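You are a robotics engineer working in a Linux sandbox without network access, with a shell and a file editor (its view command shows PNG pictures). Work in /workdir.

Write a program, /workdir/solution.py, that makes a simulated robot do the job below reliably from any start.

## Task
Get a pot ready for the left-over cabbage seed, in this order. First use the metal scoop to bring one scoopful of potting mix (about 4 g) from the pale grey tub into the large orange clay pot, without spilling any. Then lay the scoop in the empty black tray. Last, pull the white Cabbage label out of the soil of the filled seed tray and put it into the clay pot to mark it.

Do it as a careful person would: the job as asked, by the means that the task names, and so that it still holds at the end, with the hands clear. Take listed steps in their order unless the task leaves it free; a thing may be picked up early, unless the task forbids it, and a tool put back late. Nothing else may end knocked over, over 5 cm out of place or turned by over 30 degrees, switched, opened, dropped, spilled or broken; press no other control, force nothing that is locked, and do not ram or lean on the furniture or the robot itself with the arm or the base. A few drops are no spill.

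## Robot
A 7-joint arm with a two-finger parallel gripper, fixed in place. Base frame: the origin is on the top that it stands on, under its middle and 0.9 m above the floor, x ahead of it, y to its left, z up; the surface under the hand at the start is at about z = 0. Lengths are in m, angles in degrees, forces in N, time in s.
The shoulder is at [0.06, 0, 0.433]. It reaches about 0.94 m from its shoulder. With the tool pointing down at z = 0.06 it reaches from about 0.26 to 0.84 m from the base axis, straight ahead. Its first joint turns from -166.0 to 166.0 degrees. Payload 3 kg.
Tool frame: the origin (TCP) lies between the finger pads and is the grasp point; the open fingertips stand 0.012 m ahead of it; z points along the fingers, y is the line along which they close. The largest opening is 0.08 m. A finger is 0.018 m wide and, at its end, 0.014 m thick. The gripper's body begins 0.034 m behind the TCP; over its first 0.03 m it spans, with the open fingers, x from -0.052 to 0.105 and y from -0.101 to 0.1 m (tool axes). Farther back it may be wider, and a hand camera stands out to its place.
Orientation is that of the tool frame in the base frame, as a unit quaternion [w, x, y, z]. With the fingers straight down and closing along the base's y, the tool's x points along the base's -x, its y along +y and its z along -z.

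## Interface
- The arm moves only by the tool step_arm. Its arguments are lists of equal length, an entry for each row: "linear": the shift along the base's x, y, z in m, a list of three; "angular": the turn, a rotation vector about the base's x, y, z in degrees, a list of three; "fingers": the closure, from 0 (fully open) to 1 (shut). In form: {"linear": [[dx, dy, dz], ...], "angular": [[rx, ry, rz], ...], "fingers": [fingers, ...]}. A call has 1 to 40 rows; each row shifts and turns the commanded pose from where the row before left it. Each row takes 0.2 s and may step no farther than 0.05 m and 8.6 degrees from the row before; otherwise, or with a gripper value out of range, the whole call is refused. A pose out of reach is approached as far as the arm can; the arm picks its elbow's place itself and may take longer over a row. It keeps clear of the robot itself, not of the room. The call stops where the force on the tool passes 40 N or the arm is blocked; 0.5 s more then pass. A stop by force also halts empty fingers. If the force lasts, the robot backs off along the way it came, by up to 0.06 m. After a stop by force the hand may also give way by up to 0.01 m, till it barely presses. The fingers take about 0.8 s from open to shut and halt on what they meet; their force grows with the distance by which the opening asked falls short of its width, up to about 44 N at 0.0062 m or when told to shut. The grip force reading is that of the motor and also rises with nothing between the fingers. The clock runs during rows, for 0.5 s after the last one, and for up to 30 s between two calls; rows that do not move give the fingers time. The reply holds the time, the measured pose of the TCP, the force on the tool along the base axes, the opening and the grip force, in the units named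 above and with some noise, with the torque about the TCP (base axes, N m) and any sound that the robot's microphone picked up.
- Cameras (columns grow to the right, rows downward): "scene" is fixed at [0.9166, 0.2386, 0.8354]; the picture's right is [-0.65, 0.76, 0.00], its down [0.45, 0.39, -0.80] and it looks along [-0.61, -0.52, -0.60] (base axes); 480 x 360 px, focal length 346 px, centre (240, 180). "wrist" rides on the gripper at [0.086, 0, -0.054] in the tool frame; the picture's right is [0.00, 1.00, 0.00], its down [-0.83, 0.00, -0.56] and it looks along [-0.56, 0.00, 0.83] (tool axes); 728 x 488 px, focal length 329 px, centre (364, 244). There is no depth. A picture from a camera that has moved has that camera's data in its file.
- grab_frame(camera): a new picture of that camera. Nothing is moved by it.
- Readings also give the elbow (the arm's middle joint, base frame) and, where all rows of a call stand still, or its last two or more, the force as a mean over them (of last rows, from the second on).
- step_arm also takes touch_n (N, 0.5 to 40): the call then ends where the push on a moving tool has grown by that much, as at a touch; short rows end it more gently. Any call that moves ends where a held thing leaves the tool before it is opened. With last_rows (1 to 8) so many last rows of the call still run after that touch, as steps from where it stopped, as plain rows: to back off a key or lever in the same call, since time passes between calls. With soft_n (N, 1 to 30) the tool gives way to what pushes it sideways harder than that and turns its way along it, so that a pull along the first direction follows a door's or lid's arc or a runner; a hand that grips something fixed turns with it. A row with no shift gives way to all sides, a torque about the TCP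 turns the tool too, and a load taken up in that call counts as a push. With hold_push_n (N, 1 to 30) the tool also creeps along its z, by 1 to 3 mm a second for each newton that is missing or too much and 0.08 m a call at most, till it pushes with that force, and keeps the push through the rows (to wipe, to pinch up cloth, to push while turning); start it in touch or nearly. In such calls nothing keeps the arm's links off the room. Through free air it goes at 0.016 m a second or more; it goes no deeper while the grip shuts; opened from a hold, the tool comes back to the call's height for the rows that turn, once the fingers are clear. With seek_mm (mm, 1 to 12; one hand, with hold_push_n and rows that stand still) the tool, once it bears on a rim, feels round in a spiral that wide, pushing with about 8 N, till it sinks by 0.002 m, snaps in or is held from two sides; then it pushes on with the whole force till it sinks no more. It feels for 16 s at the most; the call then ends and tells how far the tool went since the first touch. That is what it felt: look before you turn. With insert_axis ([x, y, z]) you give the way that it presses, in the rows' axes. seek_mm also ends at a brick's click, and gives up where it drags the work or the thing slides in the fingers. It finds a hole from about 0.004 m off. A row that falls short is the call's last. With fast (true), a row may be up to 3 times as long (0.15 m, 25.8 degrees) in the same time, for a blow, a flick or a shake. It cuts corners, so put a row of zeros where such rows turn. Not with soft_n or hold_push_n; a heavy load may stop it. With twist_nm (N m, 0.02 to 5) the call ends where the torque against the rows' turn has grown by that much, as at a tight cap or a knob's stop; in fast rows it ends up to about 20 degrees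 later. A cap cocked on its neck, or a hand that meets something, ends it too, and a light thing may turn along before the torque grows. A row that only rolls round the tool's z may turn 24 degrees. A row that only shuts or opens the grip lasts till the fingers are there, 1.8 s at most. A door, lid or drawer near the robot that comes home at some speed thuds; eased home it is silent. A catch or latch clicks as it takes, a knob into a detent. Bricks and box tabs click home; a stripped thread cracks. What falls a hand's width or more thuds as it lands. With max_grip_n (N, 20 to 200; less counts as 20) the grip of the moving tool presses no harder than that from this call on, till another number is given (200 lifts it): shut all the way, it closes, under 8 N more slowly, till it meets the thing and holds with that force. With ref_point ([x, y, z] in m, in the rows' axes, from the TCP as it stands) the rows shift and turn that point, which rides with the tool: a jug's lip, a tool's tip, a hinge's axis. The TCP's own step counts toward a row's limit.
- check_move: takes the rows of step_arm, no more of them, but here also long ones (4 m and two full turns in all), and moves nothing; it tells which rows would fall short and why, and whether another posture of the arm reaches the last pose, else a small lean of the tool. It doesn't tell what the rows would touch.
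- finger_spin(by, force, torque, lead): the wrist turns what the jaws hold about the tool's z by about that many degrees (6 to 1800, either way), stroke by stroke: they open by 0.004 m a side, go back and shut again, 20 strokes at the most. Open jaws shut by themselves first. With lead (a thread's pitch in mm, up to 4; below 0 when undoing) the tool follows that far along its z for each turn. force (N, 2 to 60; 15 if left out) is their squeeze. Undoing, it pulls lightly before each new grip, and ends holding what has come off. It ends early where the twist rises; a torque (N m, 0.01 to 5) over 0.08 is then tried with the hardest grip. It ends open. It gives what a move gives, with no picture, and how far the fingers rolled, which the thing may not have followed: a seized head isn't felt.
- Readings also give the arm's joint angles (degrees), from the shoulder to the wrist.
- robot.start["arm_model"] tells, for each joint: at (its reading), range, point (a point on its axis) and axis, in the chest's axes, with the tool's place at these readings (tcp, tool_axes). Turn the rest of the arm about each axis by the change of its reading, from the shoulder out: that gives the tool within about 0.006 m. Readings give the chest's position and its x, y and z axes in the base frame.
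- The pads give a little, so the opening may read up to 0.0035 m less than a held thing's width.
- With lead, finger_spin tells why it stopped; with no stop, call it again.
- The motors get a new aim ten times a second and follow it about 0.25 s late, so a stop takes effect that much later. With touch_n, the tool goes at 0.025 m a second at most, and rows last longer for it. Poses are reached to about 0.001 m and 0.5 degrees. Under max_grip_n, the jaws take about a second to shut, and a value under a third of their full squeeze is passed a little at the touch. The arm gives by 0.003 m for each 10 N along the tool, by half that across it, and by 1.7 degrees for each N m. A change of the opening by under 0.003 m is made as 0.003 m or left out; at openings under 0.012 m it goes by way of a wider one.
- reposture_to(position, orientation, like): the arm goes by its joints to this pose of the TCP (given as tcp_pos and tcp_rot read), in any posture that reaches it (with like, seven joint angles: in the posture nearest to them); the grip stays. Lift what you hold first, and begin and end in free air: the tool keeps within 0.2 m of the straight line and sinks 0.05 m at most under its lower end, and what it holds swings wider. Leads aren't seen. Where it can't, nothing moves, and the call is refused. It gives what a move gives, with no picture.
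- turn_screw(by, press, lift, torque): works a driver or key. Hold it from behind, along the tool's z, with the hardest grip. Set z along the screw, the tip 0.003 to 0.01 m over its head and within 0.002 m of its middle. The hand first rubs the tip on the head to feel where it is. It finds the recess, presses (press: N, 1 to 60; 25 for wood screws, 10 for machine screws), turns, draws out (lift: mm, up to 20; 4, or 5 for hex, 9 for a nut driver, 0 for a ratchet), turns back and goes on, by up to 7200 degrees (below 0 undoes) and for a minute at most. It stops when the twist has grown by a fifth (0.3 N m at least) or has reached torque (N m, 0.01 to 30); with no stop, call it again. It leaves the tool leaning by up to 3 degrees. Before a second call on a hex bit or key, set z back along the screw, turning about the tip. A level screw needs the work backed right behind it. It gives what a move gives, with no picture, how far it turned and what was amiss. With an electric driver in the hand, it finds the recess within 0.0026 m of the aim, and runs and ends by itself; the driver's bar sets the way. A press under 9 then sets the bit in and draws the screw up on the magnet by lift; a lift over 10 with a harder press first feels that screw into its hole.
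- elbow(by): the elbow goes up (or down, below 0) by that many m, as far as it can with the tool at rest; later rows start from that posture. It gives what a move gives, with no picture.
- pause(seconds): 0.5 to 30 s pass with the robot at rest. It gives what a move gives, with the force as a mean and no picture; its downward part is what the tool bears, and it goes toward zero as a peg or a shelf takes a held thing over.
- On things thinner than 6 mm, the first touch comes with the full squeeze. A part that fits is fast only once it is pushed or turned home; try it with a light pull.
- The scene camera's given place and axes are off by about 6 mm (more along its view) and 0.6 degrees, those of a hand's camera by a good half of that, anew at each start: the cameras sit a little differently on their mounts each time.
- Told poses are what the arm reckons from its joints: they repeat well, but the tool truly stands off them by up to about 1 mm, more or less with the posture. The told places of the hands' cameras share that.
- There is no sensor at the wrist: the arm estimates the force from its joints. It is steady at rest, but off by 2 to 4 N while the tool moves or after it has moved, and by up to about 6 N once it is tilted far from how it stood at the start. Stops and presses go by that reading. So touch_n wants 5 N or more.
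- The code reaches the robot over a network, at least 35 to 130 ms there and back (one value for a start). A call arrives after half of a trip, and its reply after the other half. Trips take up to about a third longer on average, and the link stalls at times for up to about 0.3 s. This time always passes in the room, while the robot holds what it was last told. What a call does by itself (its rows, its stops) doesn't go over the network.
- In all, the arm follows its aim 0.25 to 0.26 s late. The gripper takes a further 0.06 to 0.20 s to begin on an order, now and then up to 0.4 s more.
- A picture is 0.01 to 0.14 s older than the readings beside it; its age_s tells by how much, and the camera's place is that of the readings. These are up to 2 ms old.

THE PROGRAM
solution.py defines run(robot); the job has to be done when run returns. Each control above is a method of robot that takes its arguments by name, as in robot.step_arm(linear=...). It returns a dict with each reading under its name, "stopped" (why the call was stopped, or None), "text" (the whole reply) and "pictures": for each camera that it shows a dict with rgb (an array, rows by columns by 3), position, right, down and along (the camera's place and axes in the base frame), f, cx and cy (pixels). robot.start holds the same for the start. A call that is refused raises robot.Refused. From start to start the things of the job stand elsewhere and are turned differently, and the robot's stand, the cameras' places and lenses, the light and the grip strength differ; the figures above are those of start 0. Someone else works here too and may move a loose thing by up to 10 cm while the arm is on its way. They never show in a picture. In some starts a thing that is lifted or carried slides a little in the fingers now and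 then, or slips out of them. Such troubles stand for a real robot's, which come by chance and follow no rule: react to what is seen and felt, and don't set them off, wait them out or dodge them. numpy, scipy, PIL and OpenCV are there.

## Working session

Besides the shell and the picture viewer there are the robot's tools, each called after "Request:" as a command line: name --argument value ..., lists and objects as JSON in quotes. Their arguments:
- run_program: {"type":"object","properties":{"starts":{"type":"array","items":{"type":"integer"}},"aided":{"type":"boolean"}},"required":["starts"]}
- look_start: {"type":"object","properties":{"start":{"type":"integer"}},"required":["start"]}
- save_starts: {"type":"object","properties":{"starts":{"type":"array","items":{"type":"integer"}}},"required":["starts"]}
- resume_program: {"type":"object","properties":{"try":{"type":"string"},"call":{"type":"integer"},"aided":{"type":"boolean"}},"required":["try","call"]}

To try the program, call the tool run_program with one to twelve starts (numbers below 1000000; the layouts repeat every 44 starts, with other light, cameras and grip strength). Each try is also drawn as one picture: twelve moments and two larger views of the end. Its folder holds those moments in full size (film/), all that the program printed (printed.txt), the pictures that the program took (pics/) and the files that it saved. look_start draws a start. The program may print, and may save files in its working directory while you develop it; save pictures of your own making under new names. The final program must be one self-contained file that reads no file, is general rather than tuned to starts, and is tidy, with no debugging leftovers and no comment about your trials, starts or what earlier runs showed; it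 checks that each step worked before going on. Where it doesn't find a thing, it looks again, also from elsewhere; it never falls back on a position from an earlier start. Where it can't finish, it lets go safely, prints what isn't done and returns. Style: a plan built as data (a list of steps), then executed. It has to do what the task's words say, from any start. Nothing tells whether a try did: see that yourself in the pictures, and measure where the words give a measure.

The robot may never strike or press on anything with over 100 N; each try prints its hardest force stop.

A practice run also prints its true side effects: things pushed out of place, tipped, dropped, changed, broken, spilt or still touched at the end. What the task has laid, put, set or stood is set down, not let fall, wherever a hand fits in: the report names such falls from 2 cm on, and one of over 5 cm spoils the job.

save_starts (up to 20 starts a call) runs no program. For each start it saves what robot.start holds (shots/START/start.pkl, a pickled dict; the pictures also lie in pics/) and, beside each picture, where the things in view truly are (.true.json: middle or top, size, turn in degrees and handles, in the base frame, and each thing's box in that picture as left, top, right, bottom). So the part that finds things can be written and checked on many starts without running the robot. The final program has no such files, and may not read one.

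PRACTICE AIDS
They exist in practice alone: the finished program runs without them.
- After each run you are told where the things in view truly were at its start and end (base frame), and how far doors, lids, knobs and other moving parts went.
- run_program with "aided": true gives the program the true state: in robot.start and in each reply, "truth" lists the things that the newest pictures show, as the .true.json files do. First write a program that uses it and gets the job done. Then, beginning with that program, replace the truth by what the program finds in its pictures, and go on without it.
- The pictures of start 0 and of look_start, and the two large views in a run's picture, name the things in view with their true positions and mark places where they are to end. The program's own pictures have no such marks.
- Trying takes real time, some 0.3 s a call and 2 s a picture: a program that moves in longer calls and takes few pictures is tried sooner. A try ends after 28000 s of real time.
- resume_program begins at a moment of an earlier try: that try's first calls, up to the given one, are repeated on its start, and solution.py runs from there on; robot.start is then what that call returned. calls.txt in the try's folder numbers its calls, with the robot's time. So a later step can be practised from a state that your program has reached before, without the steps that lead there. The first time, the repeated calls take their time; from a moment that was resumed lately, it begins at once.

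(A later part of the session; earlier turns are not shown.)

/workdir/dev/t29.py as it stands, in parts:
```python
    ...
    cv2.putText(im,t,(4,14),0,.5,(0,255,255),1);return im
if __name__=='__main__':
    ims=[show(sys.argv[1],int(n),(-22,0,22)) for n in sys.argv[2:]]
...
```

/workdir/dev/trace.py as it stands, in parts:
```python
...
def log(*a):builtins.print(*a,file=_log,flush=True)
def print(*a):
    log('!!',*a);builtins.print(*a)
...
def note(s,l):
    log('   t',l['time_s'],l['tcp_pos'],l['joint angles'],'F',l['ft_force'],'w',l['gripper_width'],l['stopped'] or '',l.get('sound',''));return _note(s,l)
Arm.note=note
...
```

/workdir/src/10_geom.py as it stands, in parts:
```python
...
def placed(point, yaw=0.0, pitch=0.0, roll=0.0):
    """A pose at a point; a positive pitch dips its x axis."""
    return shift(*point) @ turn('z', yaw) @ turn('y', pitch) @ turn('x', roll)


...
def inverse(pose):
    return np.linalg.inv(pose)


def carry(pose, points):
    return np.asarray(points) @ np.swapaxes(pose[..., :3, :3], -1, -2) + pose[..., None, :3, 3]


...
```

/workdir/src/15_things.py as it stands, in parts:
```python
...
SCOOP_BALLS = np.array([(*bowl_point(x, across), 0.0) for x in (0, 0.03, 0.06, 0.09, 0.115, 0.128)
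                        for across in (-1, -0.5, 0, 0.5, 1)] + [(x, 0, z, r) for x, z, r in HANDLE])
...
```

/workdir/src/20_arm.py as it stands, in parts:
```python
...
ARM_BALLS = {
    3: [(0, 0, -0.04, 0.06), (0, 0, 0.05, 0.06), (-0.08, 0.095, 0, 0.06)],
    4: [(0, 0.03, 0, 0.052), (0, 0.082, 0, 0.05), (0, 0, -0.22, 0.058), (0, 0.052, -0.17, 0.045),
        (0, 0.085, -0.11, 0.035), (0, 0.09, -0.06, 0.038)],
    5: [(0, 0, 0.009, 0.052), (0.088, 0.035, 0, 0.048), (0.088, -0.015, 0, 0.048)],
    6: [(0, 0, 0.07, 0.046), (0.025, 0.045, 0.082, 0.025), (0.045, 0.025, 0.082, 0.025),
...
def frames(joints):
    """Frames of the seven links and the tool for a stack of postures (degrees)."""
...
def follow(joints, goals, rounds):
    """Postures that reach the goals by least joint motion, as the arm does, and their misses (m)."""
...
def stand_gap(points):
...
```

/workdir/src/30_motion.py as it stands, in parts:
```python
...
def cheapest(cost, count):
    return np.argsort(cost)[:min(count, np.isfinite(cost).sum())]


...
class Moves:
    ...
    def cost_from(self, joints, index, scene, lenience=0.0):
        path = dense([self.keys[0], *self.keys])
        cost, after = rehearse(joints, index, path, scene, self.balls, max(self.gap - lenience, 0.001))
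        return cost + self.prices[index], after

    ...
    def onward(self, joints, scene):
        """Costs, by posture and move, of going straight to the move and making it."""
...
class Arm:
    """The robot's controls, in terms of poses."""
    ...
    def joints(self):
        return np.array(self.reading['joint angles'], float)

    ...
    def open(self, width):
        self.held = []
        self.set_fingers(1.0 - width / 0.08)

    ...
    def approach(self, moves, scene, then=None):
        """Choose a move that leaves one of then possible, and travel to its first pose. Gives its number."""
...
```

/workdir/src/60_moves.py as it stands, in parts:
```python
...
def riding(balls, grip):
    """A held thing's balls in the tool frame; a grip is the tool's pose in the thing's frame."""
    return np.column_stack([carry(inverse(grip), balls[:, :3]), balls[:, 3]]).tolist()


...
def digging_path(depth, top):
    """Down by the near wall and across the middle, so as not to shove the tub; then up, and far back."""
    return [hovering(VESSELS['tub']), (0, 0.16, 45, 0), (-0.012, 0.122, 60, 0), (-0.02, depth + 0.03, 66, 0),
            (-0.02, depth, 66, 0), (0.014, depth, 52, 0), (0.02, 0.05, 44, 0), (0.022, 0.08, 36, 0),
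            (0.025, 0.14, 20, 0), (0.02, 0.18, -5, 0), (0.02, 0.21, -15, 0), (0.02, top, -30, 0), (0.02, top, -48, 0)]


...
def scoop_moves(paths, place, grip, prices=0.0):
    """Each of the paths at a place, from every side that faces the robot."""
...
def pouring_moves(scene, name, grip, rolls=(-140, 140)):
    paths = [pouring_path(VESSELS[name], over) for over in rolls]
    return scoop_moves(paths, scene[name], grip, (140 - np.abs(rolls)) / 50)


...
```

```bash
cd /workdir && grep -n -B12 -A14 'stopped\|40 N\|force' runs/036_start371/log.txt | cut -c1-260 | head -80; grep -i -n 'force\|stop' runs/036_start371/calls.txt | head
```

```text
26-PIC 7
27- found scoop [0.2625 -0.0078 0.0246 y-82.1 p0.2 r-11.7] e0.74 t0.98 s1.00
28-## take_scoop  t 36.1 lip 0.0260
29-   t 41.6 [0.2558, 0.0411, 0.1359] [46.8, 18.6, -8.2, 160.8, -40.7, 55.1, -30.7] F [0.8, -2.1, 0.9] w 0.0801  
30-   t 42.8 [0.2557, 0.0412, 0.1359] [46.8, 18.6, -8.1, 160.8, -40.8, 55.1, -30.6] F [0.6, -2.3, 1.3] w 0.0801  
31-PIC 8
32- fitted scoop [0.2610 -0.0076 0.0246 y-82.3 p0.2 r-10.6] e0.79 t0.98 s1.00 moved 1.5
33-   t 44.1 [0.2558, 0.0412, 0.1359] [46.8, 18.6, -8.1, 160.8, -40.8, 55.1, -30.6] F [0.6, -2.2, 1.2] w 0.0441  
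34-   t 47.6 [0.2539, 0.0411, 0.0663] [46.6, 35.0, -8.2, 154.1, -44.2, 46.6, -24.4] F [-0.8, -1.4, 1.4] w 0.0441  
35-   t 48.6 [0.2539, 0.041, 0.0664] [46.6, 35.0, -8.2, 154.1, -44.2, 46.6, -24.3] F [-0.8, -1.4, 1.5] w 0.0441  
36-PIC 9
37- fitted scoop [0.2605 -0.0079 0.0246 y-82.3 p0.2 r-10.3] e0.74 t0.94 s0.90 moved 0.5
38:   t 51.2 [0.2546, 0.041, 0.0273] [46.6, 43.5, -8.2, 149.4, -45.5, 43.2, -21.7] F [-1.1, -1.4, 3.5] w 0.0441 stopped in row 5: the force on the tool passed its limit at 40 N (the readings are from after the stop); the commanded pose is now the measured one 
39-   t 53.0 [0.2543, 0.0409, 0.0272] [46.7, 43.5, -8.2, 149.4, -45.5, 43.1, -21.6] F [-0.2, -1.5, 1.2] w 0.0219  
40-   t 54.8 [0.2535, 0.0414, 0.1357] [45.5, 18.4, -6.8, 161.1, -41.2, 55.1, -30.1] F [-0.1, -0.9, -0.6] w 0.0219  
41-## fill_scoop  t 54.8 lip 0.0260
42-   t 55.9 [0.2539, 0.0417, 0.1358] [45.5, 18.4, -6.8, 161.0, -41.2, 55.2, -30.1] F [-0.4, -0.7, -0.4] w 0.0219  
43-PIC 10
44- hand [0.2604 -0.0068 0.1336 y-82.7 p1.1 r-11.5] e0.75 t0.98 s0.71 grip [-0.0483  0.0004  0.0018] dip 35.2
45-## dig  t 55.9 lip 0.0260
46-   t 63.5 [0.5724, 0.3251, 0.1656] [52.9, 55.9, -7.2, 81.7, -44.0, 88.9, -49.1] F [2.1, -3.5, 1.4] w 0.0219  
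47-   t 64.7 [0.5721, 0.3247, 0.1651] [52.8, 55.8, -7.2, 81.8, -44.0, 88.8, -49.0] F [2.6, -3.3, 0.8] w 0.0219  
48-PIC 11
49- hand [0.5903 0.2794 0.1722 y-69.1 p-9.7 r-0.5] e0.84 t0.98 s0.75 grip [-0.0481  0.0002  0.0018] dip 35.1
50- fitted tub [0.6128 0.2113 0.0000 y0.0 p-0.0 r0.0] e0.65 t0.96 s0.47 moved 3.5
51-   t 67.4 [0.5825, 0.2907, 0.2869] [18.3, 21.1, 10.1, 111.8, 2.4, 52.2, -93.6] F [0.5, 0.5, -1.4] w 0.0219  
52-   t 68.5 [0.5819, 0.2906, 0.2864] [18.3, 21.0, 10.2, 112.0, 2.4, 52.1, -93.6] F [1.5, 0.9, -1.0] w 0.0219  
--
340-   t 364.2 [0.706, 0.5161, 0.264] [24.7, 60.7, 20.7, 55.3, -3.0, 54.0, -51.9] F [1.3, -0.7, -1.9] w 0.0402  
341-   t 365.4 [0.7064, 0.5159, 0.2643] [24.8, 60.6, 20.7, 55.3, -3.0, 53.9, -51.6] F [1.0, -1.1, -2.0] w 0.0402  
342-PIC 63
343- found label [0.7145 0.5865 0.1420 y7.3 p-0.0 r0.0] e0.91 t0.99 s3.00
344- fitted label [0.7141 0.5862 0.1425 y13.5 p1.8 r0.6] e1.04 t0.99 s3.00 moved 0.8
345-## slide seed tray t 365.4 lip 0.0241
346-   t 368.6 [0.4826, 0.4998, 0.2041] [39.1, 35.7, 11.4, 103.5, -9.6, 41.1, -12.9] F [2.6, 0.3, -0.1] w 0.0402  
347-   t 369.8 [0.4828, 0.5001, 0.2042] [39.1, 35.8, 11.5, 103.3, -9.5, 41.4, -13.1] F [2.9, 0.3, 0.2] w 0.0402  
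348-PIC 64
349- fitted seed tray [0.4826 0.5027 0.0000 y9.2 p-0.0 r0.0] e0.74 t0.97 s0.38 moved 4.8
350-   t 371.2 [0.4828, 0.5001, 0.2042] [39.1, 35.8, 11.5, 103.3, -9.5, 41.4, -13.1] F [3.0, 0.3, 0.2] w 0.0  
351-   t 375.7 [0.4798, 0.5047, 0.1063] [41.1, 47.5, 9.5, 99.6, -11.9, 33.4, -11.3] F [0.9, -0.6, 0.0] w 0.0  
352:   t 378.4 [0.4796, 0.5046, 0.0944] [41.3, 49.1, 9.2, 98.9, -12.1, 32.6, -11.1] F [1.8, 0.1, 0.4] w 0.0 stopped in row 10: the force on the tool changed by as much as was asked; the commanded pose now lies on the row's line, as far along as the tool got 
353-   t 380.8 [0.4578, 0.4799, 0.0941] [41.1, 45.0, 8.8, 107.6, -13.4, 27.4, -10.5] F [8.9, 7.3, 11.8] w 0.0  
354-   t 382.7 [0.4533, 0.4752, 0.2038] [38.2, 30.7, 12.4, 112.5, -10.4, 37.6, -12.5] F [0.7, 1.1, -1.7] w 0.0  
355-   t 384.1 [0.4533, 0.4752, 0.2037] [38.2, 30.7, 12.4, 112.5, -10.4, 37.6, -12.5] F [0.6, 1.0, -1.7] w 0.0432  
356-   t 387.0 [0.4333, 0.4511, 0.4738] [40.9, 15.9, 11.1, 89.1, -2.7, 91.1, 1.3] F [0.7, -0.1, -1.6] w 0.0432  
357-   t 388.2 [0.4333, 0.4512, 0.4741] [40.9, 16.0, 11.1, 88.9, -2.7, 91.2, 1.4] F [0.8, -0.2, -2.1] w 0.0432  
358-PIC 65
359- found seed tray [0.4561 0.4802 0.0000 y9.3 p-0.0 r0.0] e0.61 t0.98 s0.87
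360-   t 390.7 [0.5221, 0.4759, 0.3393] [42.7, 22.0, 4.3, 104.2, -7.2, 47.7, 33.9] F [1.0, 0.2, -1.7] w 0.0432  
361-   t 391.9 [0.5219, 0.476, 0.3396] [42.7, 21.9, 4.3, 104.3, -7.3, 47.6, 33.9] F [1.0, 0.2, -1.6] w 0.0432  
362-PIC 66
363- found label [0.6965 0.5654 0.1420 y16.5 p-0.0 r0.0] e1.00 t0.98 s1.00
364- found fallen label [0.6896 0.5618 0.0840 y27.0 p-90.0 r0.0] e0.50 t0.85 s1.00
365-   t 394.6 [0.6118, 0.3822, 0.3302] [18.9, 27.8, 12.5, 97.1, 20.6, 57.1, -9.3] F [2.2, 1.0, -2.0] w 0.0432  
366-   t 395.8 [0.6114, 0.3832, 0.3305] [19.0, 27.8, 12.5, 97.1, 20.6, 57.1, -9.2] F [2.0, -0.1, -1.7] w 0.0432  
--
403-   t 449.8 [0.8923, 0.1972, 0.2926] [15.8, 55.9, -4.2, 60.9, 6.1, 38.3, 1.4] F [1.4, -1.2, -2.0] w 0.0801  
404-   t 450.9 [0.8923, 0.1971, 0.2926] [15.8, 55.9, -4.2, 60.9, 6.1, 38.3, 1.4] F [1.4, -1.2, -2.1] w 0.0801  
405-PIC 74
406- label shows True
407-## restore_seed_tray  t 450.9 lip 0.0241
408-## slide seed tray t 450.9 lip 0.0241
409-   t 455.6 [0.4568, 0.4789, 0.2036] [49.5, 30.6, 0.9, 111.6, -1.0, 37.4, 21.6] F [0.7, -0.8, -1.4] w 0.0801  
410-   t 456.9 [0.4566, 0.479, 0.2033] [49.4, 30.6, 1.0, 111.5, -0.9, 37.6, 21.5] F [0.6, -0.6, -1.1] w 0.0801  
411-PIC 75
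412- fitted seed tray [0.4646 0.4796 0.0000 y9.1 p-0.0 r0.0] e0.85 t0.96 s0.53 moved 8.4
413-   t 458.6 [0.4565, 0.4794, 0.2031] [49.8, 30.8, 0.7, 111.3, -1.4, 37.9, 22.0] F [1.1, -0.8, -1.4] w 0.0  
414-   t 463.2 [0.4647, 0.4784, 0.1057] [50.1, 43.4, -0.3, 107.0, -0.5, 29.5, 20.8] F [0.8, -2.1, -1.1] w 0.0  
415:   t 465.4 [0.4644, 0.4783, 0.0944] [50.1, 44.9, -0.3, 106.4, -0.5, 28.6, 20.9] F [1.7, -2.3, -0.9] w 0.0 stopped in row 8: the force on the tool changed by as much as was asked; the commanded pose now lies on the row's line, as far along as the tool got 
416-   t 467.6 [0.4929, 0.4995, 0.0942] [48.8, 49.3, 0.2, 97.4, -0.1, 33.4, 20.0] F [-8.7, -5.3, 18.0] w 0.0  
417-   t 469.4 [0.4945, 0.4979, 0.2038] [48.3, 36.3, 0.7, 101.3, -0.3, 42.6, 20.0] F [1.7, 0.3, -1.4] w 0.0  
418-   t 470.6 [0.4945, 0.4983, 0.2041] [48.3, 36.3, 0.7, 101.3, -0.3, 42.6, 20.0] F [1.8, 0.3, -1.5] w 0.0444  
419-   t 471.9 [0.4946, 0.4982, 0.2041] [48.3, 36.3, 0.7, 101.3, -0.3, 42.6, 20.0] F [1.7, 0.3, -1.5] w 0.0801  
420-   t 475.1 [0.4729, 0.4734, 0.4745] [45.1, 25.1, 5.0, 75.1, -1.5, 96.0, 1.0] F [1.3, -1.1, 0.6] w 0.0801  
421-   t 476.3 [0.4731, 0.4736, 0.4743] [45.1, 25.2, 5.0, 75.0, -1.5, 96.0, 1.1] F [1.3, -1.0, 0.4] w 0.0801  
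422-PIC 76
423- found seed tray [0.4914 0.5016 0.0000 y9.2 p-0.0 r0.0] e0.78 t0.98 s0.95
424-## move_clear  t 476.3 lip 0.0241
425-!! Done.
```

```bash
cd /workdir && grep -E 'found (tub|pot|tray|seed|green)' runs/036_start236/log.txt | head -8; grep -E 'found (tub|pot|tray|seed|green|scoop)' runs/036_start371/log.txt | head -8; cat > dev/u1.py <<'E'
import sys;sys.path.insert(0,'/workdir/dev')
import glob,numpy as np
src=''.join(open(f).read() for f in sorted(glob.glob('/workdir/src/[1-7]*.py')))
exec(src)
J=np.array([[46.6, 43.5, -8.2, 149.4, -45.5, 43.2, -21.7]])
ch=frames(J)
for link,balls in ARM_BALLS.items():
    b=np.array(balls);p=carry(ch[:,link],b[:,:3])[0]
    for q,bb in zip(p,b):
        g=min(q[2],stand_gap(q[None])[0])-bb[3]
        if g<0.03:print(link,bb,q.round(3),'stand %.4f bench %.4f'%(stand_gap(q[None])[0]-bb[3],q[2]-bb[3]))
E
python3 dev/u1.py
```

```text
 found tub [0.3159 -0.4170 0.0000 y0.0 p-0.0 r0.0] e0.83 t0.96 s2.00
 found green pot [0.1464 -0.8527 0.0000 y0.0 p-0.0 r0.0] e0.48 t0.98 s2.45
 found pot [0.2916 -0.6577 0.0000 y0.0 p-0.0 r0.0] e0.68 t0.91 s4.00
 found seed tray [0.6519 -0.3323 0.0000 y98.7 p-0.0 r0.0] e0.77 t0.99 s2.37
 found tray [0.0428 -0.5024 0.0000 y89.7 p-0.0 r0.0] e0.95 t0.96 s3.14
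 found tub [0.6154 0.2137 0.0000 y0.0 p-0.0 r0.0] e0.66 t0.93 s1.78
 found green pot [1.0049 0.0038 0.0000 y0.0 p-0.0 r0.0] e0.56 t0.95 s2.44
 found pot [0.9301 0.2096 0.0000 y0.0 p-0.0 r0.0] e0.67 t0.99 s1.44
 found scoop [0.2595 -0.0040 0.0246 y-82.6 p0.2 r-12.9] e0.57 t0.97 s3.18
 found seed tray [0.4818 0.5029 0.0000 y9.0 p-0.0 r0.0] e0.76 t0.96 s1.60
 found tray [0.6511 -0.1072 0.0000 y0.3 p-0.0 r0.0] e0.79 t0.98 s3.49
 found scoop [0.2625 -0.0078 0.0246 y-82.1 p0.2 r-11.7] e0.74 t0.98 s1.00
 found scoop [0.6635 -0.0852 0.0306 y15.0 p0.1 r11.1] e0.83 t0.98 s1.00
7 [ 0.    -0.078 -0.056  0.024] [0.332 0.097 0.028] stand 0.1619 bench 0.0044
7 [ 0.    -0.078 -0.08   0.028] [0.335 0.116 0.042] stand 0.1583 bench 0.0137
7 [ 0.    -0.047 -0.056  0.024] [0.304 0.093 0.04 ] stand 0.1317 bench 0.0163
7 [ 0.    -0.047 -0.08   0.028] [0.307 0.113 0.054] stand 0.1287 bench 0.0257
7 [ 0.    -0.016 -0.056  0.024] [0.276 0.089 0.052] stand 0.1019 bench 0.0283
7 [ 0.     0.078 -0.056  0.024] [0.19  0.077 0.089] stand 0.0148 bench 0.0646
7 [ 0.     0.078 -0.08   0.028] [0.193 0.097 0.102] stand 0.0137 bench 0.0739
7 [-0.038  0.    -0.066  0.02 ] [0.248 0.116 0.036] stand 0.0821 bench 0.0160
7 [-0.038  0.    -0.088  0.02 ] [0.25  0.134 0.048] stand 0.0814 bench 0.0283
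```

```bash
cd /workdir && ls runs/036_start371/film; ls runs/036_start371/pics | head -12; for i in 1 2 3 4 5 6 7 8; do echo "--- exp$i"; head -12 dev/exp$i.py | cut -c1-140; done
```

```text
00_0s.png
01_21s.png
02_48s.png
03_71s.png
04_99s.png
05_123s.png
06_156s.png
07_198s.png
08_249s.png
09_308s.png
10_387s.png
11_476s.png
000_scene.json
000_scene.png
000_wrist.json
000_wrist.png
001_wrist.json
001_wrist.png
003_wrist.json
003_wrist.png
009_wrist.json
009_wrist.png
015_wrist.json
015_wrist.png
--- exp1
import pickle,time
def from_truth(T):
    T={t['name']:t for t in T}
    fl=T['spare flat'];tray=placed([*fl['centre'][:2],0],fl['yaw'])
    sc=T['potting scoop']
    return dict(tub=np.r_[T['potting mix tub']['centre'][:2],0],pot=np.r_[T['clay plant pot']['centre'][:2],0],tray=tray,
      **{'seed tray':tray@placed([-.165,.612,0],9)},label=tray@placed([.062,.695,.14],9),
      scoop=placed([*sc['centre'][:2],0],sc['yaw']+180)@shift(-.021,-.0025)@SCOOP_REST)
class A:
    def __init__(s,robot): s.r=robot;s.last=robot.start;s.f=0. if robot.start['gripper_width']>.07 else 1.
    @property
    def pose(s):
--- exp2
import pickle,time,builtins,os
if not os.environ.get('MOCK'):
    _log=open('log.txt','w')
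    def print(*a):builtins.print(*a,file=_log,flush=True)
def from_truth(T):
    T={t['name']:t for t in T}
    fl=T['spare flat'];tray=placed([*fl['centre'][:2],0],fl['yaw'])
    sc=T['potting scoop']
    return dict(tub=np.r_[T['potting mix tub']['centre'][:2],0],pot=np.r_[T['clay plant pot']['centre'][:2],0],tray=tray,
      **{'seed tray':tray@placed([-.165,.612,0],9)},label=tray@placed([.0632,.6955,.142],13.8),
      scoop=placed([*sc['centre'][:2],0],sc['yaw']+180)@shift(-.021,-.0014)@SCOOP_REST)
class A(Arm):
--- exp3


def digging_path(height, P=42):
    return [hovering(VESSELS['tub']), (0, 0.17, 55, 0), (0, 0.06, 62, 0),
            (0.003, height, 60, 0), (0.035, height, P + 6, 0), (0.035, 0.08, P, 0),
            (0.025, 0.14, 25, 0), (0.02, 0.18, -5, 0), (0.02, 0.21, -15, 0), (0.02, 0.28, -30, 0), (0.02, 0.28, -48, 0)]


def fill_scoop(job):
    for h, P in [(.024, 42), (.020, 48), (.020, 53), (.024, 42), (.020, 48), (.020, 53), (.024, 48), (.024, 42), (.024, 48)]:
        job.view()
        moves = scoop_moves([digging_path(h, P)], job.scene['tub'], job.grip)
--- exp4


def digging_path(height, top, P=36):
    return [hovering(VESSELS['tub']), (0, 0.16, 45, 0), (-0.012, 0.122, 60, 0),
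            (-0.02, height + 0.03, 66, 0), (-0.02, height, 66, 0), (0.014, height, 52, 0), (0.02, 0.05, 44, 0), (0.022, 0.08, P, 0),
            (0.025, 0.14, 20, 0), (0.02, 0.18, -5, 0), (0.02, 0.21, -15, 0), (0.02, top, -30, 0), (0.02, top, -48, 0)]


def fill_scoop(job):
    for h in (.026, .022, .024):
        job.view()
        if dip_of(job.grip) < 24:
--- exp5


def run(robot):
    job = resumed(robot, S12)
    tray = job.scene['seed tray']
    for push in (12, 25):
        spot = carry(tray, [(-0.1, -0.06, SEED_TRAY_HEIGHT)])[0]
        tools = np.array([placed(spot + [0, 0, 0.012], yaw) @ DOWN for yaw in range(0, 360, 30)])
        pull = shift(-0.04, 0, 0)
        moves = Moves(lifted(tools, 0.08, 0.012, 0.002) + lifted(pull @ tools, 0.002, 0.08))
        keys = moves[job.travel(moves)]
        job.arm.open(0)
--- exp6


_Job = Job
_run = run
def run(robot):
    global Job
    job = resumed(robot, S12)
    Job = lambda robot: job
    _run(robot)
--- exp7


def run(robot):
    job = resumed(robot, S29)
    for h in (0.05, 0.06, 0.08, 0.12):
        try:
            find_label(job)
        except Setback as e:
            print('fallen before', h, e)
            break
        moves = pulling_moves(job.scene)
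        keys = moves[job.travel(moves)]
--- exp8


def run(robot):
    job = resumed(robot, S29)
    spot = placed((0.628, 0.596, 0.082), -141)
    for target, swing in ((0, 0), (0, 45)):
        job.look_at(spot[:3, 3], swing, 0.1, 0.25)
    tools = np.array([spot @ shift(0, 0, 0.013) @ turn('y', x) @ turn('z', flip) @ DOWN for x in (-15, 15) for flip in (0, 180)])
    moves = Moves(lifted(tools, 0.08, 0.012, 0))
    keys = moves[job.travel(moves)]
    job.view()
    job.arm.open(0.04)
```

```bash
cd /workdir && cat > dev/u2.py <<'E'
import sys,re
import glob,numpy as np
src=''.join(open(f).read() for f in sorted(glob.glob('/workdir/src/[1-7]*.py')))
exec(src)
C=np.array([(x,y,-0.034) for x in(-.016,.016) for y in(-.1,.1)])
out=[]
for f in sorted(glob.glob('runs/*/log.txt')):
    step=''
    for l in open(f):
        if l.startswith('##'):step=l.split()[1]
        m=re.match(r'\s+t ([\d.]+) \[([^]]*)\] \[([^]]*)\] F \[([^]]*)\] w ([\d.]+)(.*)',l)
        if not m:continue
        J=np.array([eval(m[3])]);p=np.array(eval(m[2]))
        if p[2]>.045 or float(m[5])<.04:continue
        T=frames(J)[0,7];T[:3,3]=p
        b=np.array(ARM_BALLS[7]);g=(carry(T,b[:,:3])[:,2]-b[:,3]).min()
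        c=carry(T,C)[:,2]
        out.append((c.min(),int(c.argmin()),g,f[5:-8],step,m[1],m[4],m[6][:70]))
out.sort()
for o in out[:40]:print('%.4f c%d ball %.4f'%o[:3],*o[3:])
print([o[:6] for o in out[40:] if 'stopped' in o[7]])
E
python3 dev/u2.py; grep -n 'in the way' runs/*/printed.txt
```

```text
-0.0050 c0 ball 0.0034 023_start13 take_scoop 51.0 -1.1, 3.0, 5.6   
-0.0042 c0 ball 0.0043 036_start371 take_scoop 51.2 -1.1, -1.4, 3.5  stopped in row 5: the force on the tool passed its limit at 40 N (the
-0.0039 c0 ball 0.0040 021_start5 put_back 187.6 -4.2, 2.1, 4.2   
-0.0038 c0 ball 0.0039 021_start5 take_scoop 78.2 -3.2, -1.0, 9.2   
-0.0034 c0 ball 0.0040 023_start15 take_scoop 126.4 1.3, -0.2, 2.7   
-0.0034 c0 ball 0.0040 023_start0 take_scoop 52.5 2.8, -0.2, 0.1   
-0.0032 c0 ball 0.0040 023_start15 put_back 575.7 1.7, -0.4, 0.7   
-0.0032 c0 ball 0.0059 023_start19 fetch_scoop 55.0 0.5, 0.3, -1.0  stopped in row 4: the force on the tool changed by as much as was ask
-0.0026 c0 ball 0.0063 022_start19 fetch_scoop 52.5 -0.5, -0.6, 5.6   
-0.0020 c1 ball 0.0052 036_start596 take_scoop 126.4 0.2, 0.1, -0.7   
-0.0017 c0 ball 0.0055 032_start25 take_scoop 72.7 -0.5, 1.0, 0.2   
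-0.0010 c1 ball 0.0077 022_start3 lay_scoop 595.6 1.9, 0.3, 0.0   
-0.0007 c0 ball 0.0065 023_start0 put_back 251.0 3.1, 0.6, -1.4   
-0.0007 c0 ball 0.0066 023_start0 take_scoop 276.1 1.1, 0.7, -0.8   
-0.0007 c0 ball 0.0064 024_start31 take_scoop 109.8 0.6, -3.1, -0.6   
-0.0006 c0 ball 0.0098 036_start596 fetch_scoop 81.7 0.2, -1.8, -0.3   
-0.0001 c1 ball 0.0067 020_start3 lay_scoop 195.6 3.1, 2.1, 1.8   
0.0001 c0 ball 0.0104 024_start25 fetch_scoop 113.2 5.4, 4.0, 8.9   
0.0005 c0 ball 0.0107 024_start31 fetch_scoop 90.6 -0.6, -3.1, 3.1   
0.0021 c1 ball 0.0088 036_start596 take_scoop 102.6 -0.3, 0.7, -0.2   
0.0024 c0 ball 0.0105 019_start8 lay_scoop 150.9 -0.3, 3.5, 1.0   
0.0027 c0 ball 0.0128 036_start596 fetch_scoop 73.4 1.2, 1.4, 1.8   
0.0027 c1 ball 0.0108 023_start9 fetch_scoop 54.3 0.7, 2.1, -1.1   
0.0036 c0 ball 0.0102 032_start19 take_scoop 47.2 0.1, 0.7, -2.6   
0.0037 c1 ball 0.0119 023_start9 fetch_scoop 61.8 0.0, 1.0, 1.4   
0.0039 c1 ball 0.0138 024_start31 fetch_scoop 53.7 0.7, -0.6, 1.5  stopped in row 4: the force on the tool changed by as much as was ask
0.0039 c0 ball 0.0089 036_start191 take_scoop 201.2 1.2, 1.1, -0.3   
0.0046 c0 ball 0.0074 024_start23 take_scoop 83.7 1.9, 0.4, -0.1   
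0.0052 c0 ball 0.0149 024_start24 fetch_scoop 72.1 0.4, 2.7, 1.6  stopped in row 5: the force on the tool changed by as much as was ask
0.0054 c0 ball 0.0084 022_start19 take_scoop 74.6 0.4, 0.8, -1.5   
0.0054 c0 ball 0.0086 036_start191 take_scoop 176.9 1.3, 0.3, 1.3   
0.0054 c0 ball 0.0100 023_start18 take_scoop 55.8 1.9, -0.5, -0.5   
0.0056 c0 ball 0.0080 036_start506 take_scoop 49.7 0.5, 1.4, -0.5   
0.0065 c0 ball 0.0101 036_start146 take_scoop 70.2 -0.7, 1.1, -0.7   
0.0072 c0 ball 0.0140 035_start36 take_scoop 46.4 2.2, 1.6, -0.6   
0.0072 c1 ball 0.0091 024_start24 take_scoop 103.0 -3.8, 4.2, -3.2   
0.0075 c0 ball 0.0093 024_start30 take_scoop 84.9 2.4, 2.1, -1.5   
0.0077 c0 ball 0.0098 036_start146 put_back 595.0 1.2, 0.7, 0.5   
0.0084 c0 ball 0.0088 024_start25 take_scoop 131.4 1.1, 1.2, 1.3   
0.0084 c1 ball 0.0178 024_start31 fetch_scoop 60.6 -0.2, -1.1, 3.0   
[(np.float64(0.008585888473566412), 1, np.float64(0.01794283687215486), '036_start191', 'fetch_scoop', '149.1')]
runs/021_start9/printed.txt:1:bring_scoop_into_reach: something was in the way of the hand
runs/023_start19/printed.txt:1:bring_scoop_into_reach: something was in the way of the hand
runs/034_start34/printed.txt:1:take_scoop: something was in the way of the hand
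```

View /workdir/runs/036_start371/film/02_48s.png

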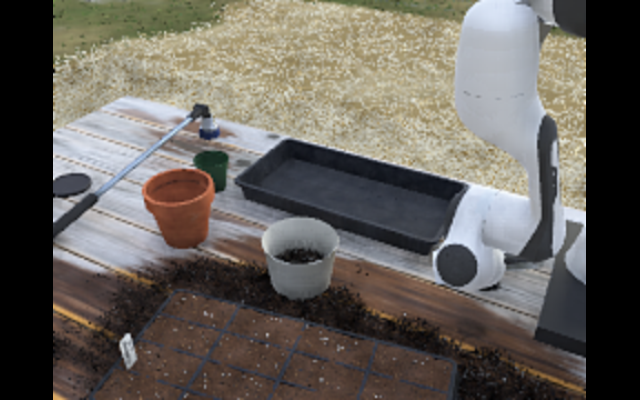

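```bash
cd /workdir && cat > dev/u3.py <<'E'
import sys,re,time
import glob,numpy as np
src=''.join(open(f).read() for f in sorted(glob.glob('/workdir/src/[1-7]*.py')))
exec(src)
class R:
    class Refused(Exception):pass
    def __init__(s,J,w=.0213):
        s.J=np.array(J,float);s.w=w;s.start=s.reply();s.trace=[]
    def reply(s):
        P=frames(s.J[None])[0,7];x,y,z,w=Rotation.from_matrix(P[:3,:3]).as_quat()
        return {'stopped':None,'text':'','tcp_pos':P[:3,3].tolist(),'tcp_rot':[w,x,y,z],'joint angles':s.J.tolist(),'gripper_width':s.w}
    def step_arm(s,linear,angular,fingers,**k):
        P=frames(s.J[None])[0,7]
        for l,a in zip(linear,angular):
            P=P.copy();P[:3,3]+=l;P[:3,:3]=Rotation.from_rotvec(a,degrees=True).as_matrix()@P[:3,:3]
            J,m=follow(s.J[None],P[None],4);s.J=J[0];s.trace.append(P)
        return s.reply()
    def check_move(s,**k):return ''
def sc(**k):return {n.replace('_',' '):placed((v[0],v[1],0),v[2] if len(v)>2 else 0) for n,v in k.items()}
if __name__=='__main__':
    scene=sc(tub=(.315,-.4145),green_pot=(.1464,-.8527),pot=(.2916,-.6577),seed_tray=(.6519,-.3323,98.7),tray=(.0428,-.5024,89.7))
    r=R([-11.3, 59.4, -19.1, 82.2, -28.3, 95.3, -34.8]);a=Arm(r)
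    grip=inverse(placed((0.4286,-0.3774,0.1621),-163,-7.8,.1))@a.pose
    a.held=riding(SCOOP_BALLS,grip)
    moves=scoop_moves([digging_path(.0274,top) for top in (0.28,0.34)],scene['tub'],grip)
    then=pouring_moves(scene,'pot',grip)
    c=moves.onward(a.joints[None],scene)[0];print(c.round(2))
    for i in cheapest(c,5):
        there=follow(a.joints[None],moves[i][0][None],10)[0]
        own,after=moves.cost_from(there,np.array([i]),scene);print(i,own,after.round(),then.onward(after,scene).min())
    t=time.time();n=a.approach(moves,scene,then);print(n,time.time()-t,len(r.trace),np.array(r.trace)[::3,:3,3].round(2),r.J.round())
E
python3 dev/u3.py
```

```text
[ inf  inf  inf  inf  inf  inf  inf  inf  inf  inf 1.64 1.62  inf  inf
  inf  inf  inf  inf  inf  inf  inf  inf  inf  inf  inf  inf  inf 0.56
  inf  inf]
27 [0.23935646] [[-81.  61. -17.  93.  74. 135.  22.]] 0.5774977939197321
11 [1.28488423] [[ 128.  -46. -153.  153. -120.  135.    3.]] 2.5378089868492033
10 [1.29917324] [[ 133.  -58. -159.  145. -119.  136.    8.]] inf
27 2.7537918090820312 34 [[ 0.46 -0.36  0.16]
 [ 0.41 -0.34  0.18]
 [ 0.37 -0.31  0.2 ]
 [ 0.33 -0.27  0.24]
 [ 0.3  -0.24  0.32]
 [ 0.3  -0.27  0.28]
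 [ 0.29 -0.31  0.24]
 [ 0.28 -0.34  0.22]
 [ 0.27 -0.37  0.19]
 [ 0.26 -0.4   0.17]
 [ 0.23 -0.43  0.16]
 [ 0.21 -0.48  0.16]] [-60.  53. -36. 104.  71. 108.  16.]
```

```bash
cd /workdir && cat dev/exp3.py | tail -12; for d in runs/*/; do if grep -q 'P + 6' $d/solution.py 2>/dev/null; then echo $d; cat $d/printed.txt | head -14 | cut -c1-400; fi; done; echo; for d in runs/03[2-6]*/; do echo -n "$d "; grep -h -o 'WEIGHT [0-9.]* lip [0-9.]*' $d/log.txt 2>/dev/null | awk '{printf "%.1f@%.0f ",$2,$4*1000}'; echo; done | awk 'NF>1'
```

```text
            job.arm.move([pose, pose, keys[9]], 0.03, 8)
            view = job.view()
            grams, at_lip = load_of(view, view.tool @ inverse(job.grip))
            pickle.dump((view.tool @ inverse(job.grip), job.white, job.mount), open('pose%03d.pkl' % _N[0], 'wb'))
            if at_lip < 0.05:
                break
        job.arm.move(keys[8:9], 0.02, 4)
        tip_out(job, 'tub')
    job.facts.add(POURED)


PLAN = [replace(s, action=fill_scoop) if s.result == FILLED else s for s in PLAN]
runs/020_start10/
fill_scoop: the way to the tub has changed
put_label_in_pot: the pot was not where it had been
Done.
runs/020_start27/
fill_scoop: the tub was not where it had been
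Done.
runs/020_start3/
fill_scoop: the tub was not where it had been
pull_label: the label is not to be seen
pull_label: it slipped out of the fingers
put_label_in_pot: the pot was not where it had been
Done.
runs/020_start5/
bring_scoop_into_reach: the fingers missed the scoop
fill_scoop: the tub was not where it had been
lay_scoop: it is out of reach
lay_scoop: it is out of reach
lay_scoop: it is out of reach
lay_scoop: it is out of reach
lay_scoop: it is out of reach
Not done: scoop in the tray, label in hand, label in the pot, hand clear

runs/032_start12/ 6.4@26 2.3@28 1.7@26 4.0@24 
runs/032_start19/ 2.8@26 6.2@25 4.4@27 
runs/032_start22/ 8.6@26 2.6@29 4.1@28 
runs/032_start25/ 8.2@26 5.6@29 3.6@30 
runs/032_start27/ 4.3@26 
runs/032_start28/ 5.3@26 3.7@27 
runs/035_start34/ 2.1@26 4.1@24 
runs/035_start35/ 5.9@26 4.1@28 
runs/035_start36/ 3.7@26 
runs/035_start42/ 5.7@26 2.5@27 4.3@26 
runs/036_start101/ 7.0@26 6.5@29 6.4@31 3.5@33 
runs/036_start146/ 5.0@26 2.4@27 3.2@25 6.3@24 2.3@26 5.4@25 2.6@26 5.2@24 
runs/036_start191/ 4.9@26 2.7@27 4.2@26 
runs/036_start236/ 7.2@26 2.5@29 
runs/036_start281/ 4.3@26 
runs/036_start326/ 4.0@26 
runs/036_start371/ 4.8@26 3.2@27 2.1@26 4.1@24 
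runs/036_start416/ 4.0@26 
runs/036_start461/ 5.1@26 5.4@27 5.0@28 4.7@29 
runs/036_start506/ 7.2@26 3.9@29 
runs/036_start551/ 7.8@26 4.8@29 4.5@30 
runs/036_start596/ 3.8@26 
```

```bash
cd /workdir && ls -d runs/*/ | tr '\n' ' ' | sed 's/runs\///g; s/_start/s/g'; echo; for d in $(ls runs/*/pose*.pkl 2>/dev/null | xargs -n1 dirname | sort -u); do echo $d; grep -E 'load|^##|DIG|dig' $d/log.txt | cut -c1-60 | awk '/ load/{printf "%s/%s ",$2,$5;next}{printf "\n%s: ",$0}' | grep '/' | head -30; done
```

```text
002s1/ 004s0/ 005s0/ 006s13/ 006s27/ 007s8/ 008s8/ 009s8/ 010s8/ 011s27/ 012s27/ 013s27/ 014s0/ 014s1/ 014s11/ 015s0/ 015s1/ 015s27/ 015s4/ 016s0/ 016s1/ 016s10/ 016s11/ 016s2/ 016s3/ 016s4/ 016s5/ 016s6/ 016s7/ 016s8/ 016s9/ 017s12/ 017s13/ 017s14/ 017s15/ 017s16/ 017s17/ 017s18/ 017s19/ 017s20/ 017s21/ 018s22/ 018s23/ 018s24/ 018s25/ 018s26/ 018s27/ 018s28/ 018s29/ 018s30/ 018s31/ 019s27/ 019s8/ 020s10/ 020s27/ 020s3/ 020s5/ 021s0/ 021s1/ 021s2/ 021s4/ 021s5/ 021s6/ 021s7/ 021s9/ 022s11/ 022s19/ 022s3/ 023s0/ 023s13/ 023s14/ 023s15/ 023s16/ 023s17/ 023s18/ 023s19/ 023s20/ 023s9/ 024s12/ 024s21/ 024s22/ 024s23/ 024s24/ 024s25/ 024s26/ 024s28/ 024s29/ 024s30/ 024s31/ 025s12/ 026s12/ 027s12/ 028s29/ 029s29/ 030s29/ 031s29/ 032s12/ 032s19/ 032s22/ 032s25/ 032s27/ 032s28/ 033s19/ 034s32/ 034s33/ 034s34/ 034s35/ 034s36/ 034s37/ 034s38/ 034s39/ 034s40/ 034s41/ 034s42/ 034s43/ 035s34/ 035s35/ 035s36/ 035s42/ 036s101/ 036s146/ 036s191/ 036s236/ 036s281/ 036s326/ 036s371/ 036s416/ 036s461/ 036s506/ 036s551/ 036s596/ 
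runs/020_start10
DIG 0.024 42: 3.47/0.30 3.49/0.30 3.52/0.30 3.62/0.25 3.36/0.14 3.55/0.00 
DIG 0.02 48: 3.61/0.53 3.62/0.52 3.63/0.52 3.89/0.35 6.14/0.00 
runs/020_start27
DIG 0.024 42: 6.01/0.23 6.03/0.23 6.03/0.23 5.88/0.14 4.83/0.11 5.48/0.04 
DIG 0.02 48: 6.76/0.15 6.72/0.15 6.68/0.15 8.28/0.05 
DIG 0.02 53: 5.79/0.42 5.77/0.42 5.74/0.42 10.45/0.02 
DIG 0.024 42: 3.03/0.45 3.05/0.45 3.03/0.45 3.10/0.33 3.16/0.21 3.59/0.01 
DIG 0.02 48: 7.45/0.24 7.44/0.24 7.47/0.24 7.61/0.18 8.36/0.05 10.05/0.00 
DIG 0.02 53: 9.69/0.13 9.69/0.13 9.72/0.13 11.51/0.05 
DIG 0.024 48: 3.50/0.24 3.50/0.24 3.49/0.24 3.42/0.24 3.41/0.25 3.28/0.26 3.15/0.27 3.15/0.27 2.94/0.29 
DIG 0.024 42: 3.83/0.37 3.81/0.36 4.09/0.26 3.77/0.19 3.79/0.08 3.60/0.01 
DIG 0.024 48: 3.27/0.63 3.28/0.63 3.48/0.57 3.62/0.47 3.69/0.34 4.06/0.11 4.89/0.00 
runs/020_start3
DIG 0.024 42: 3.38/0.48 3.36/0.48 3.42/0.47 3.59/0.40 3.33/0.32 3.66/0.11 3.13/0.00 
DIG 0.02 48: 3.67/0.32 3.79/0.28 3.72/0.29 3.62/0.22 3.68/0.17 3.76/0.03 
runs/020_start5
DIG 0.024 42: 4.38/0.47 4.34/0.48 4.38/0.47 4.44/0.34 4.37/0.31 4.64/0.23 4.77/0.00 
DIG 0.02 48: 3.03/0.61 2.98/0.62 3.01/0.61 2.95/0.54 3.00/0.44 2.91/0.19 2.46/0.12 2.40/0.00 
```

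```bash
cd /workdir && grep -v '^   t' runs/036_start191/log.txt | cut -c1-120 | awk '/## bring_scoop/{exit} {print}' | tr '\n' ' ' | sed 's/PIC/\nPIC/g' | cut -c1-330; cat dev/pic.py
```

```text
PIC 1 ## survey  t 0.0 lip 0.0260 
PIC 2 
PIC 3  found tub [0.3372 0.1388 0.0000 y0.0 p-0.0 r0.0] e0.26 t0.96 s0.92 
PIC 4  found tub [0.4115 0.3950 0.0000 y0.0 p-0.0 r0.0] e0.21 t0.99 s1.38 
PIC 5  found tub [0.2895 0.3780 0.0000 y0.0 p-0.0 r0.0] e0.19 t0.99 s1.56 
PIC 6  found green pot [0.5932 0.7738 0.0000 y0.0 p-0.0 r0.0] e0.18 t0.68 s1.00  found pot [0.4227 -0.7092 0.0000 y0.0 p-0.0 r0.0] e0.22 t0.66 s0.33  found scoop [0.2990 0.0716 0.0246 y-36.0 p0.0 r-10.5] e0.79 t0.98 s3.58  found seed tray [0.7012 -0.2859 0.0000 y98.9 p-0.0 r0.0] e0.96 t0.96 s3.02  found tray [0.0899 -0.4494 0.00
PIC 7  found green pot [0.5932 0.7738 0.0000 y0.0 p-0.0 r0.0] e0.18 t0.68 s1.00  found pot [0.4227 -0.7092 0.0000 y0.0 p-0.0 r0.0] e0.22 t0.66 s0.33 
PIC 8  found green pot [0.5932 0.7738 0.0000 y0.0 p-0.0 r0.0] e0.18 t0.68 s1.00  found pot [0.4227 -0.7092 0.0000 y0.0 p-0.0 r0.0] e0.22 t0.66 s0.33 
PIC 9  found green pot [0.5919 0.7751 0.0000 y0.0 p-0.0 r0.0] e0.11 t0.64 s2.00  found pot [0.3938 0.9199 0.0000 y0.0 p-0.0 r0.0] e0.28 t0.81 s0.43 
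PIC 10  found green pot [0.5919 0.7751 0.0000 y0.0 p-0.0 r0.0] e0.11 t0.64 s2.00  found pot [0.3938 0.9199 0.0000 y0.0 p-0.0 r0.0] e0.28 t0.81 s0.43 
PIC 11  found green pot [0.5924 0.7767 0.0000 y0.0 p-0.0 r0.0] e0.10 t0.65 s2.36  found pot [0.3894 0.8909 0.0000 y0.0 p-0.0 r0.0] e0.18 t0.47 s1.04 
PIC 12  found green pot [0.5924 0.7767 0.0000 y0.0 p-0.0 r0.0] e0.10 t0.65 s2.36  found pot [0.3894 0.8909 0.0000 y0.0 p-0.0 r0.0] e0.18 t0.47 s1.04 !! survey: not found: pot ## survey  t 97.0 lip 0.0260 
PIC 13 
PIC 14 
PIC 15 
PIC 16 
PIC 17  found green pot [0.1956 -0.8015 0.0000 y0.0 p-0.0 r0.0] e0.51 t0.96 s1.00  found pot [0.3963 -0.7524 0.0000 y0.0 p-0.0 r0.0] e0.87 t0.99 s2.00 
"""pic.py run cols scale crop(x0,y0,x1,y1 or -) n... : montage of a run's wrist pictures by PIC number"""
import sys,glob,cv2,numpy as np
run,cols,sc,cr=sys.argv[1],int(sys.argv[2]),float(sys.argv[3]),sys.argv[4]
ims=[]
for a in sys.argv[5:]:
    if '_' in a: run=a;continue
    F=sorted(glob.glob('/workdir/runs/%s/pics/*_wrist.png'%run));im=cv2.imread(F[int(a)])
    if cr!='-':x0,y0,x1,y1=map(int,cr.split(','));im=im[y0:y1,x0:x1]
    im=cv2.resize(im,None,fx=sc,fy=sc,interpolation=cv2.INTER_AREA if sc<1 else cv2.INTER_CUBIC)
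    cv2.putText(im,run.replace('start','')+' '+a,(4,14),0,.45,(0,255,255),1);ims.append(im)
while len(ims)%cols: ims.append(ims[0]*0)
cv2.imwrite('/tmp/m.png',np.vstack([np.hstack(ims[i:i+cols]) for i in range(0,len(ims),cols)]))
```

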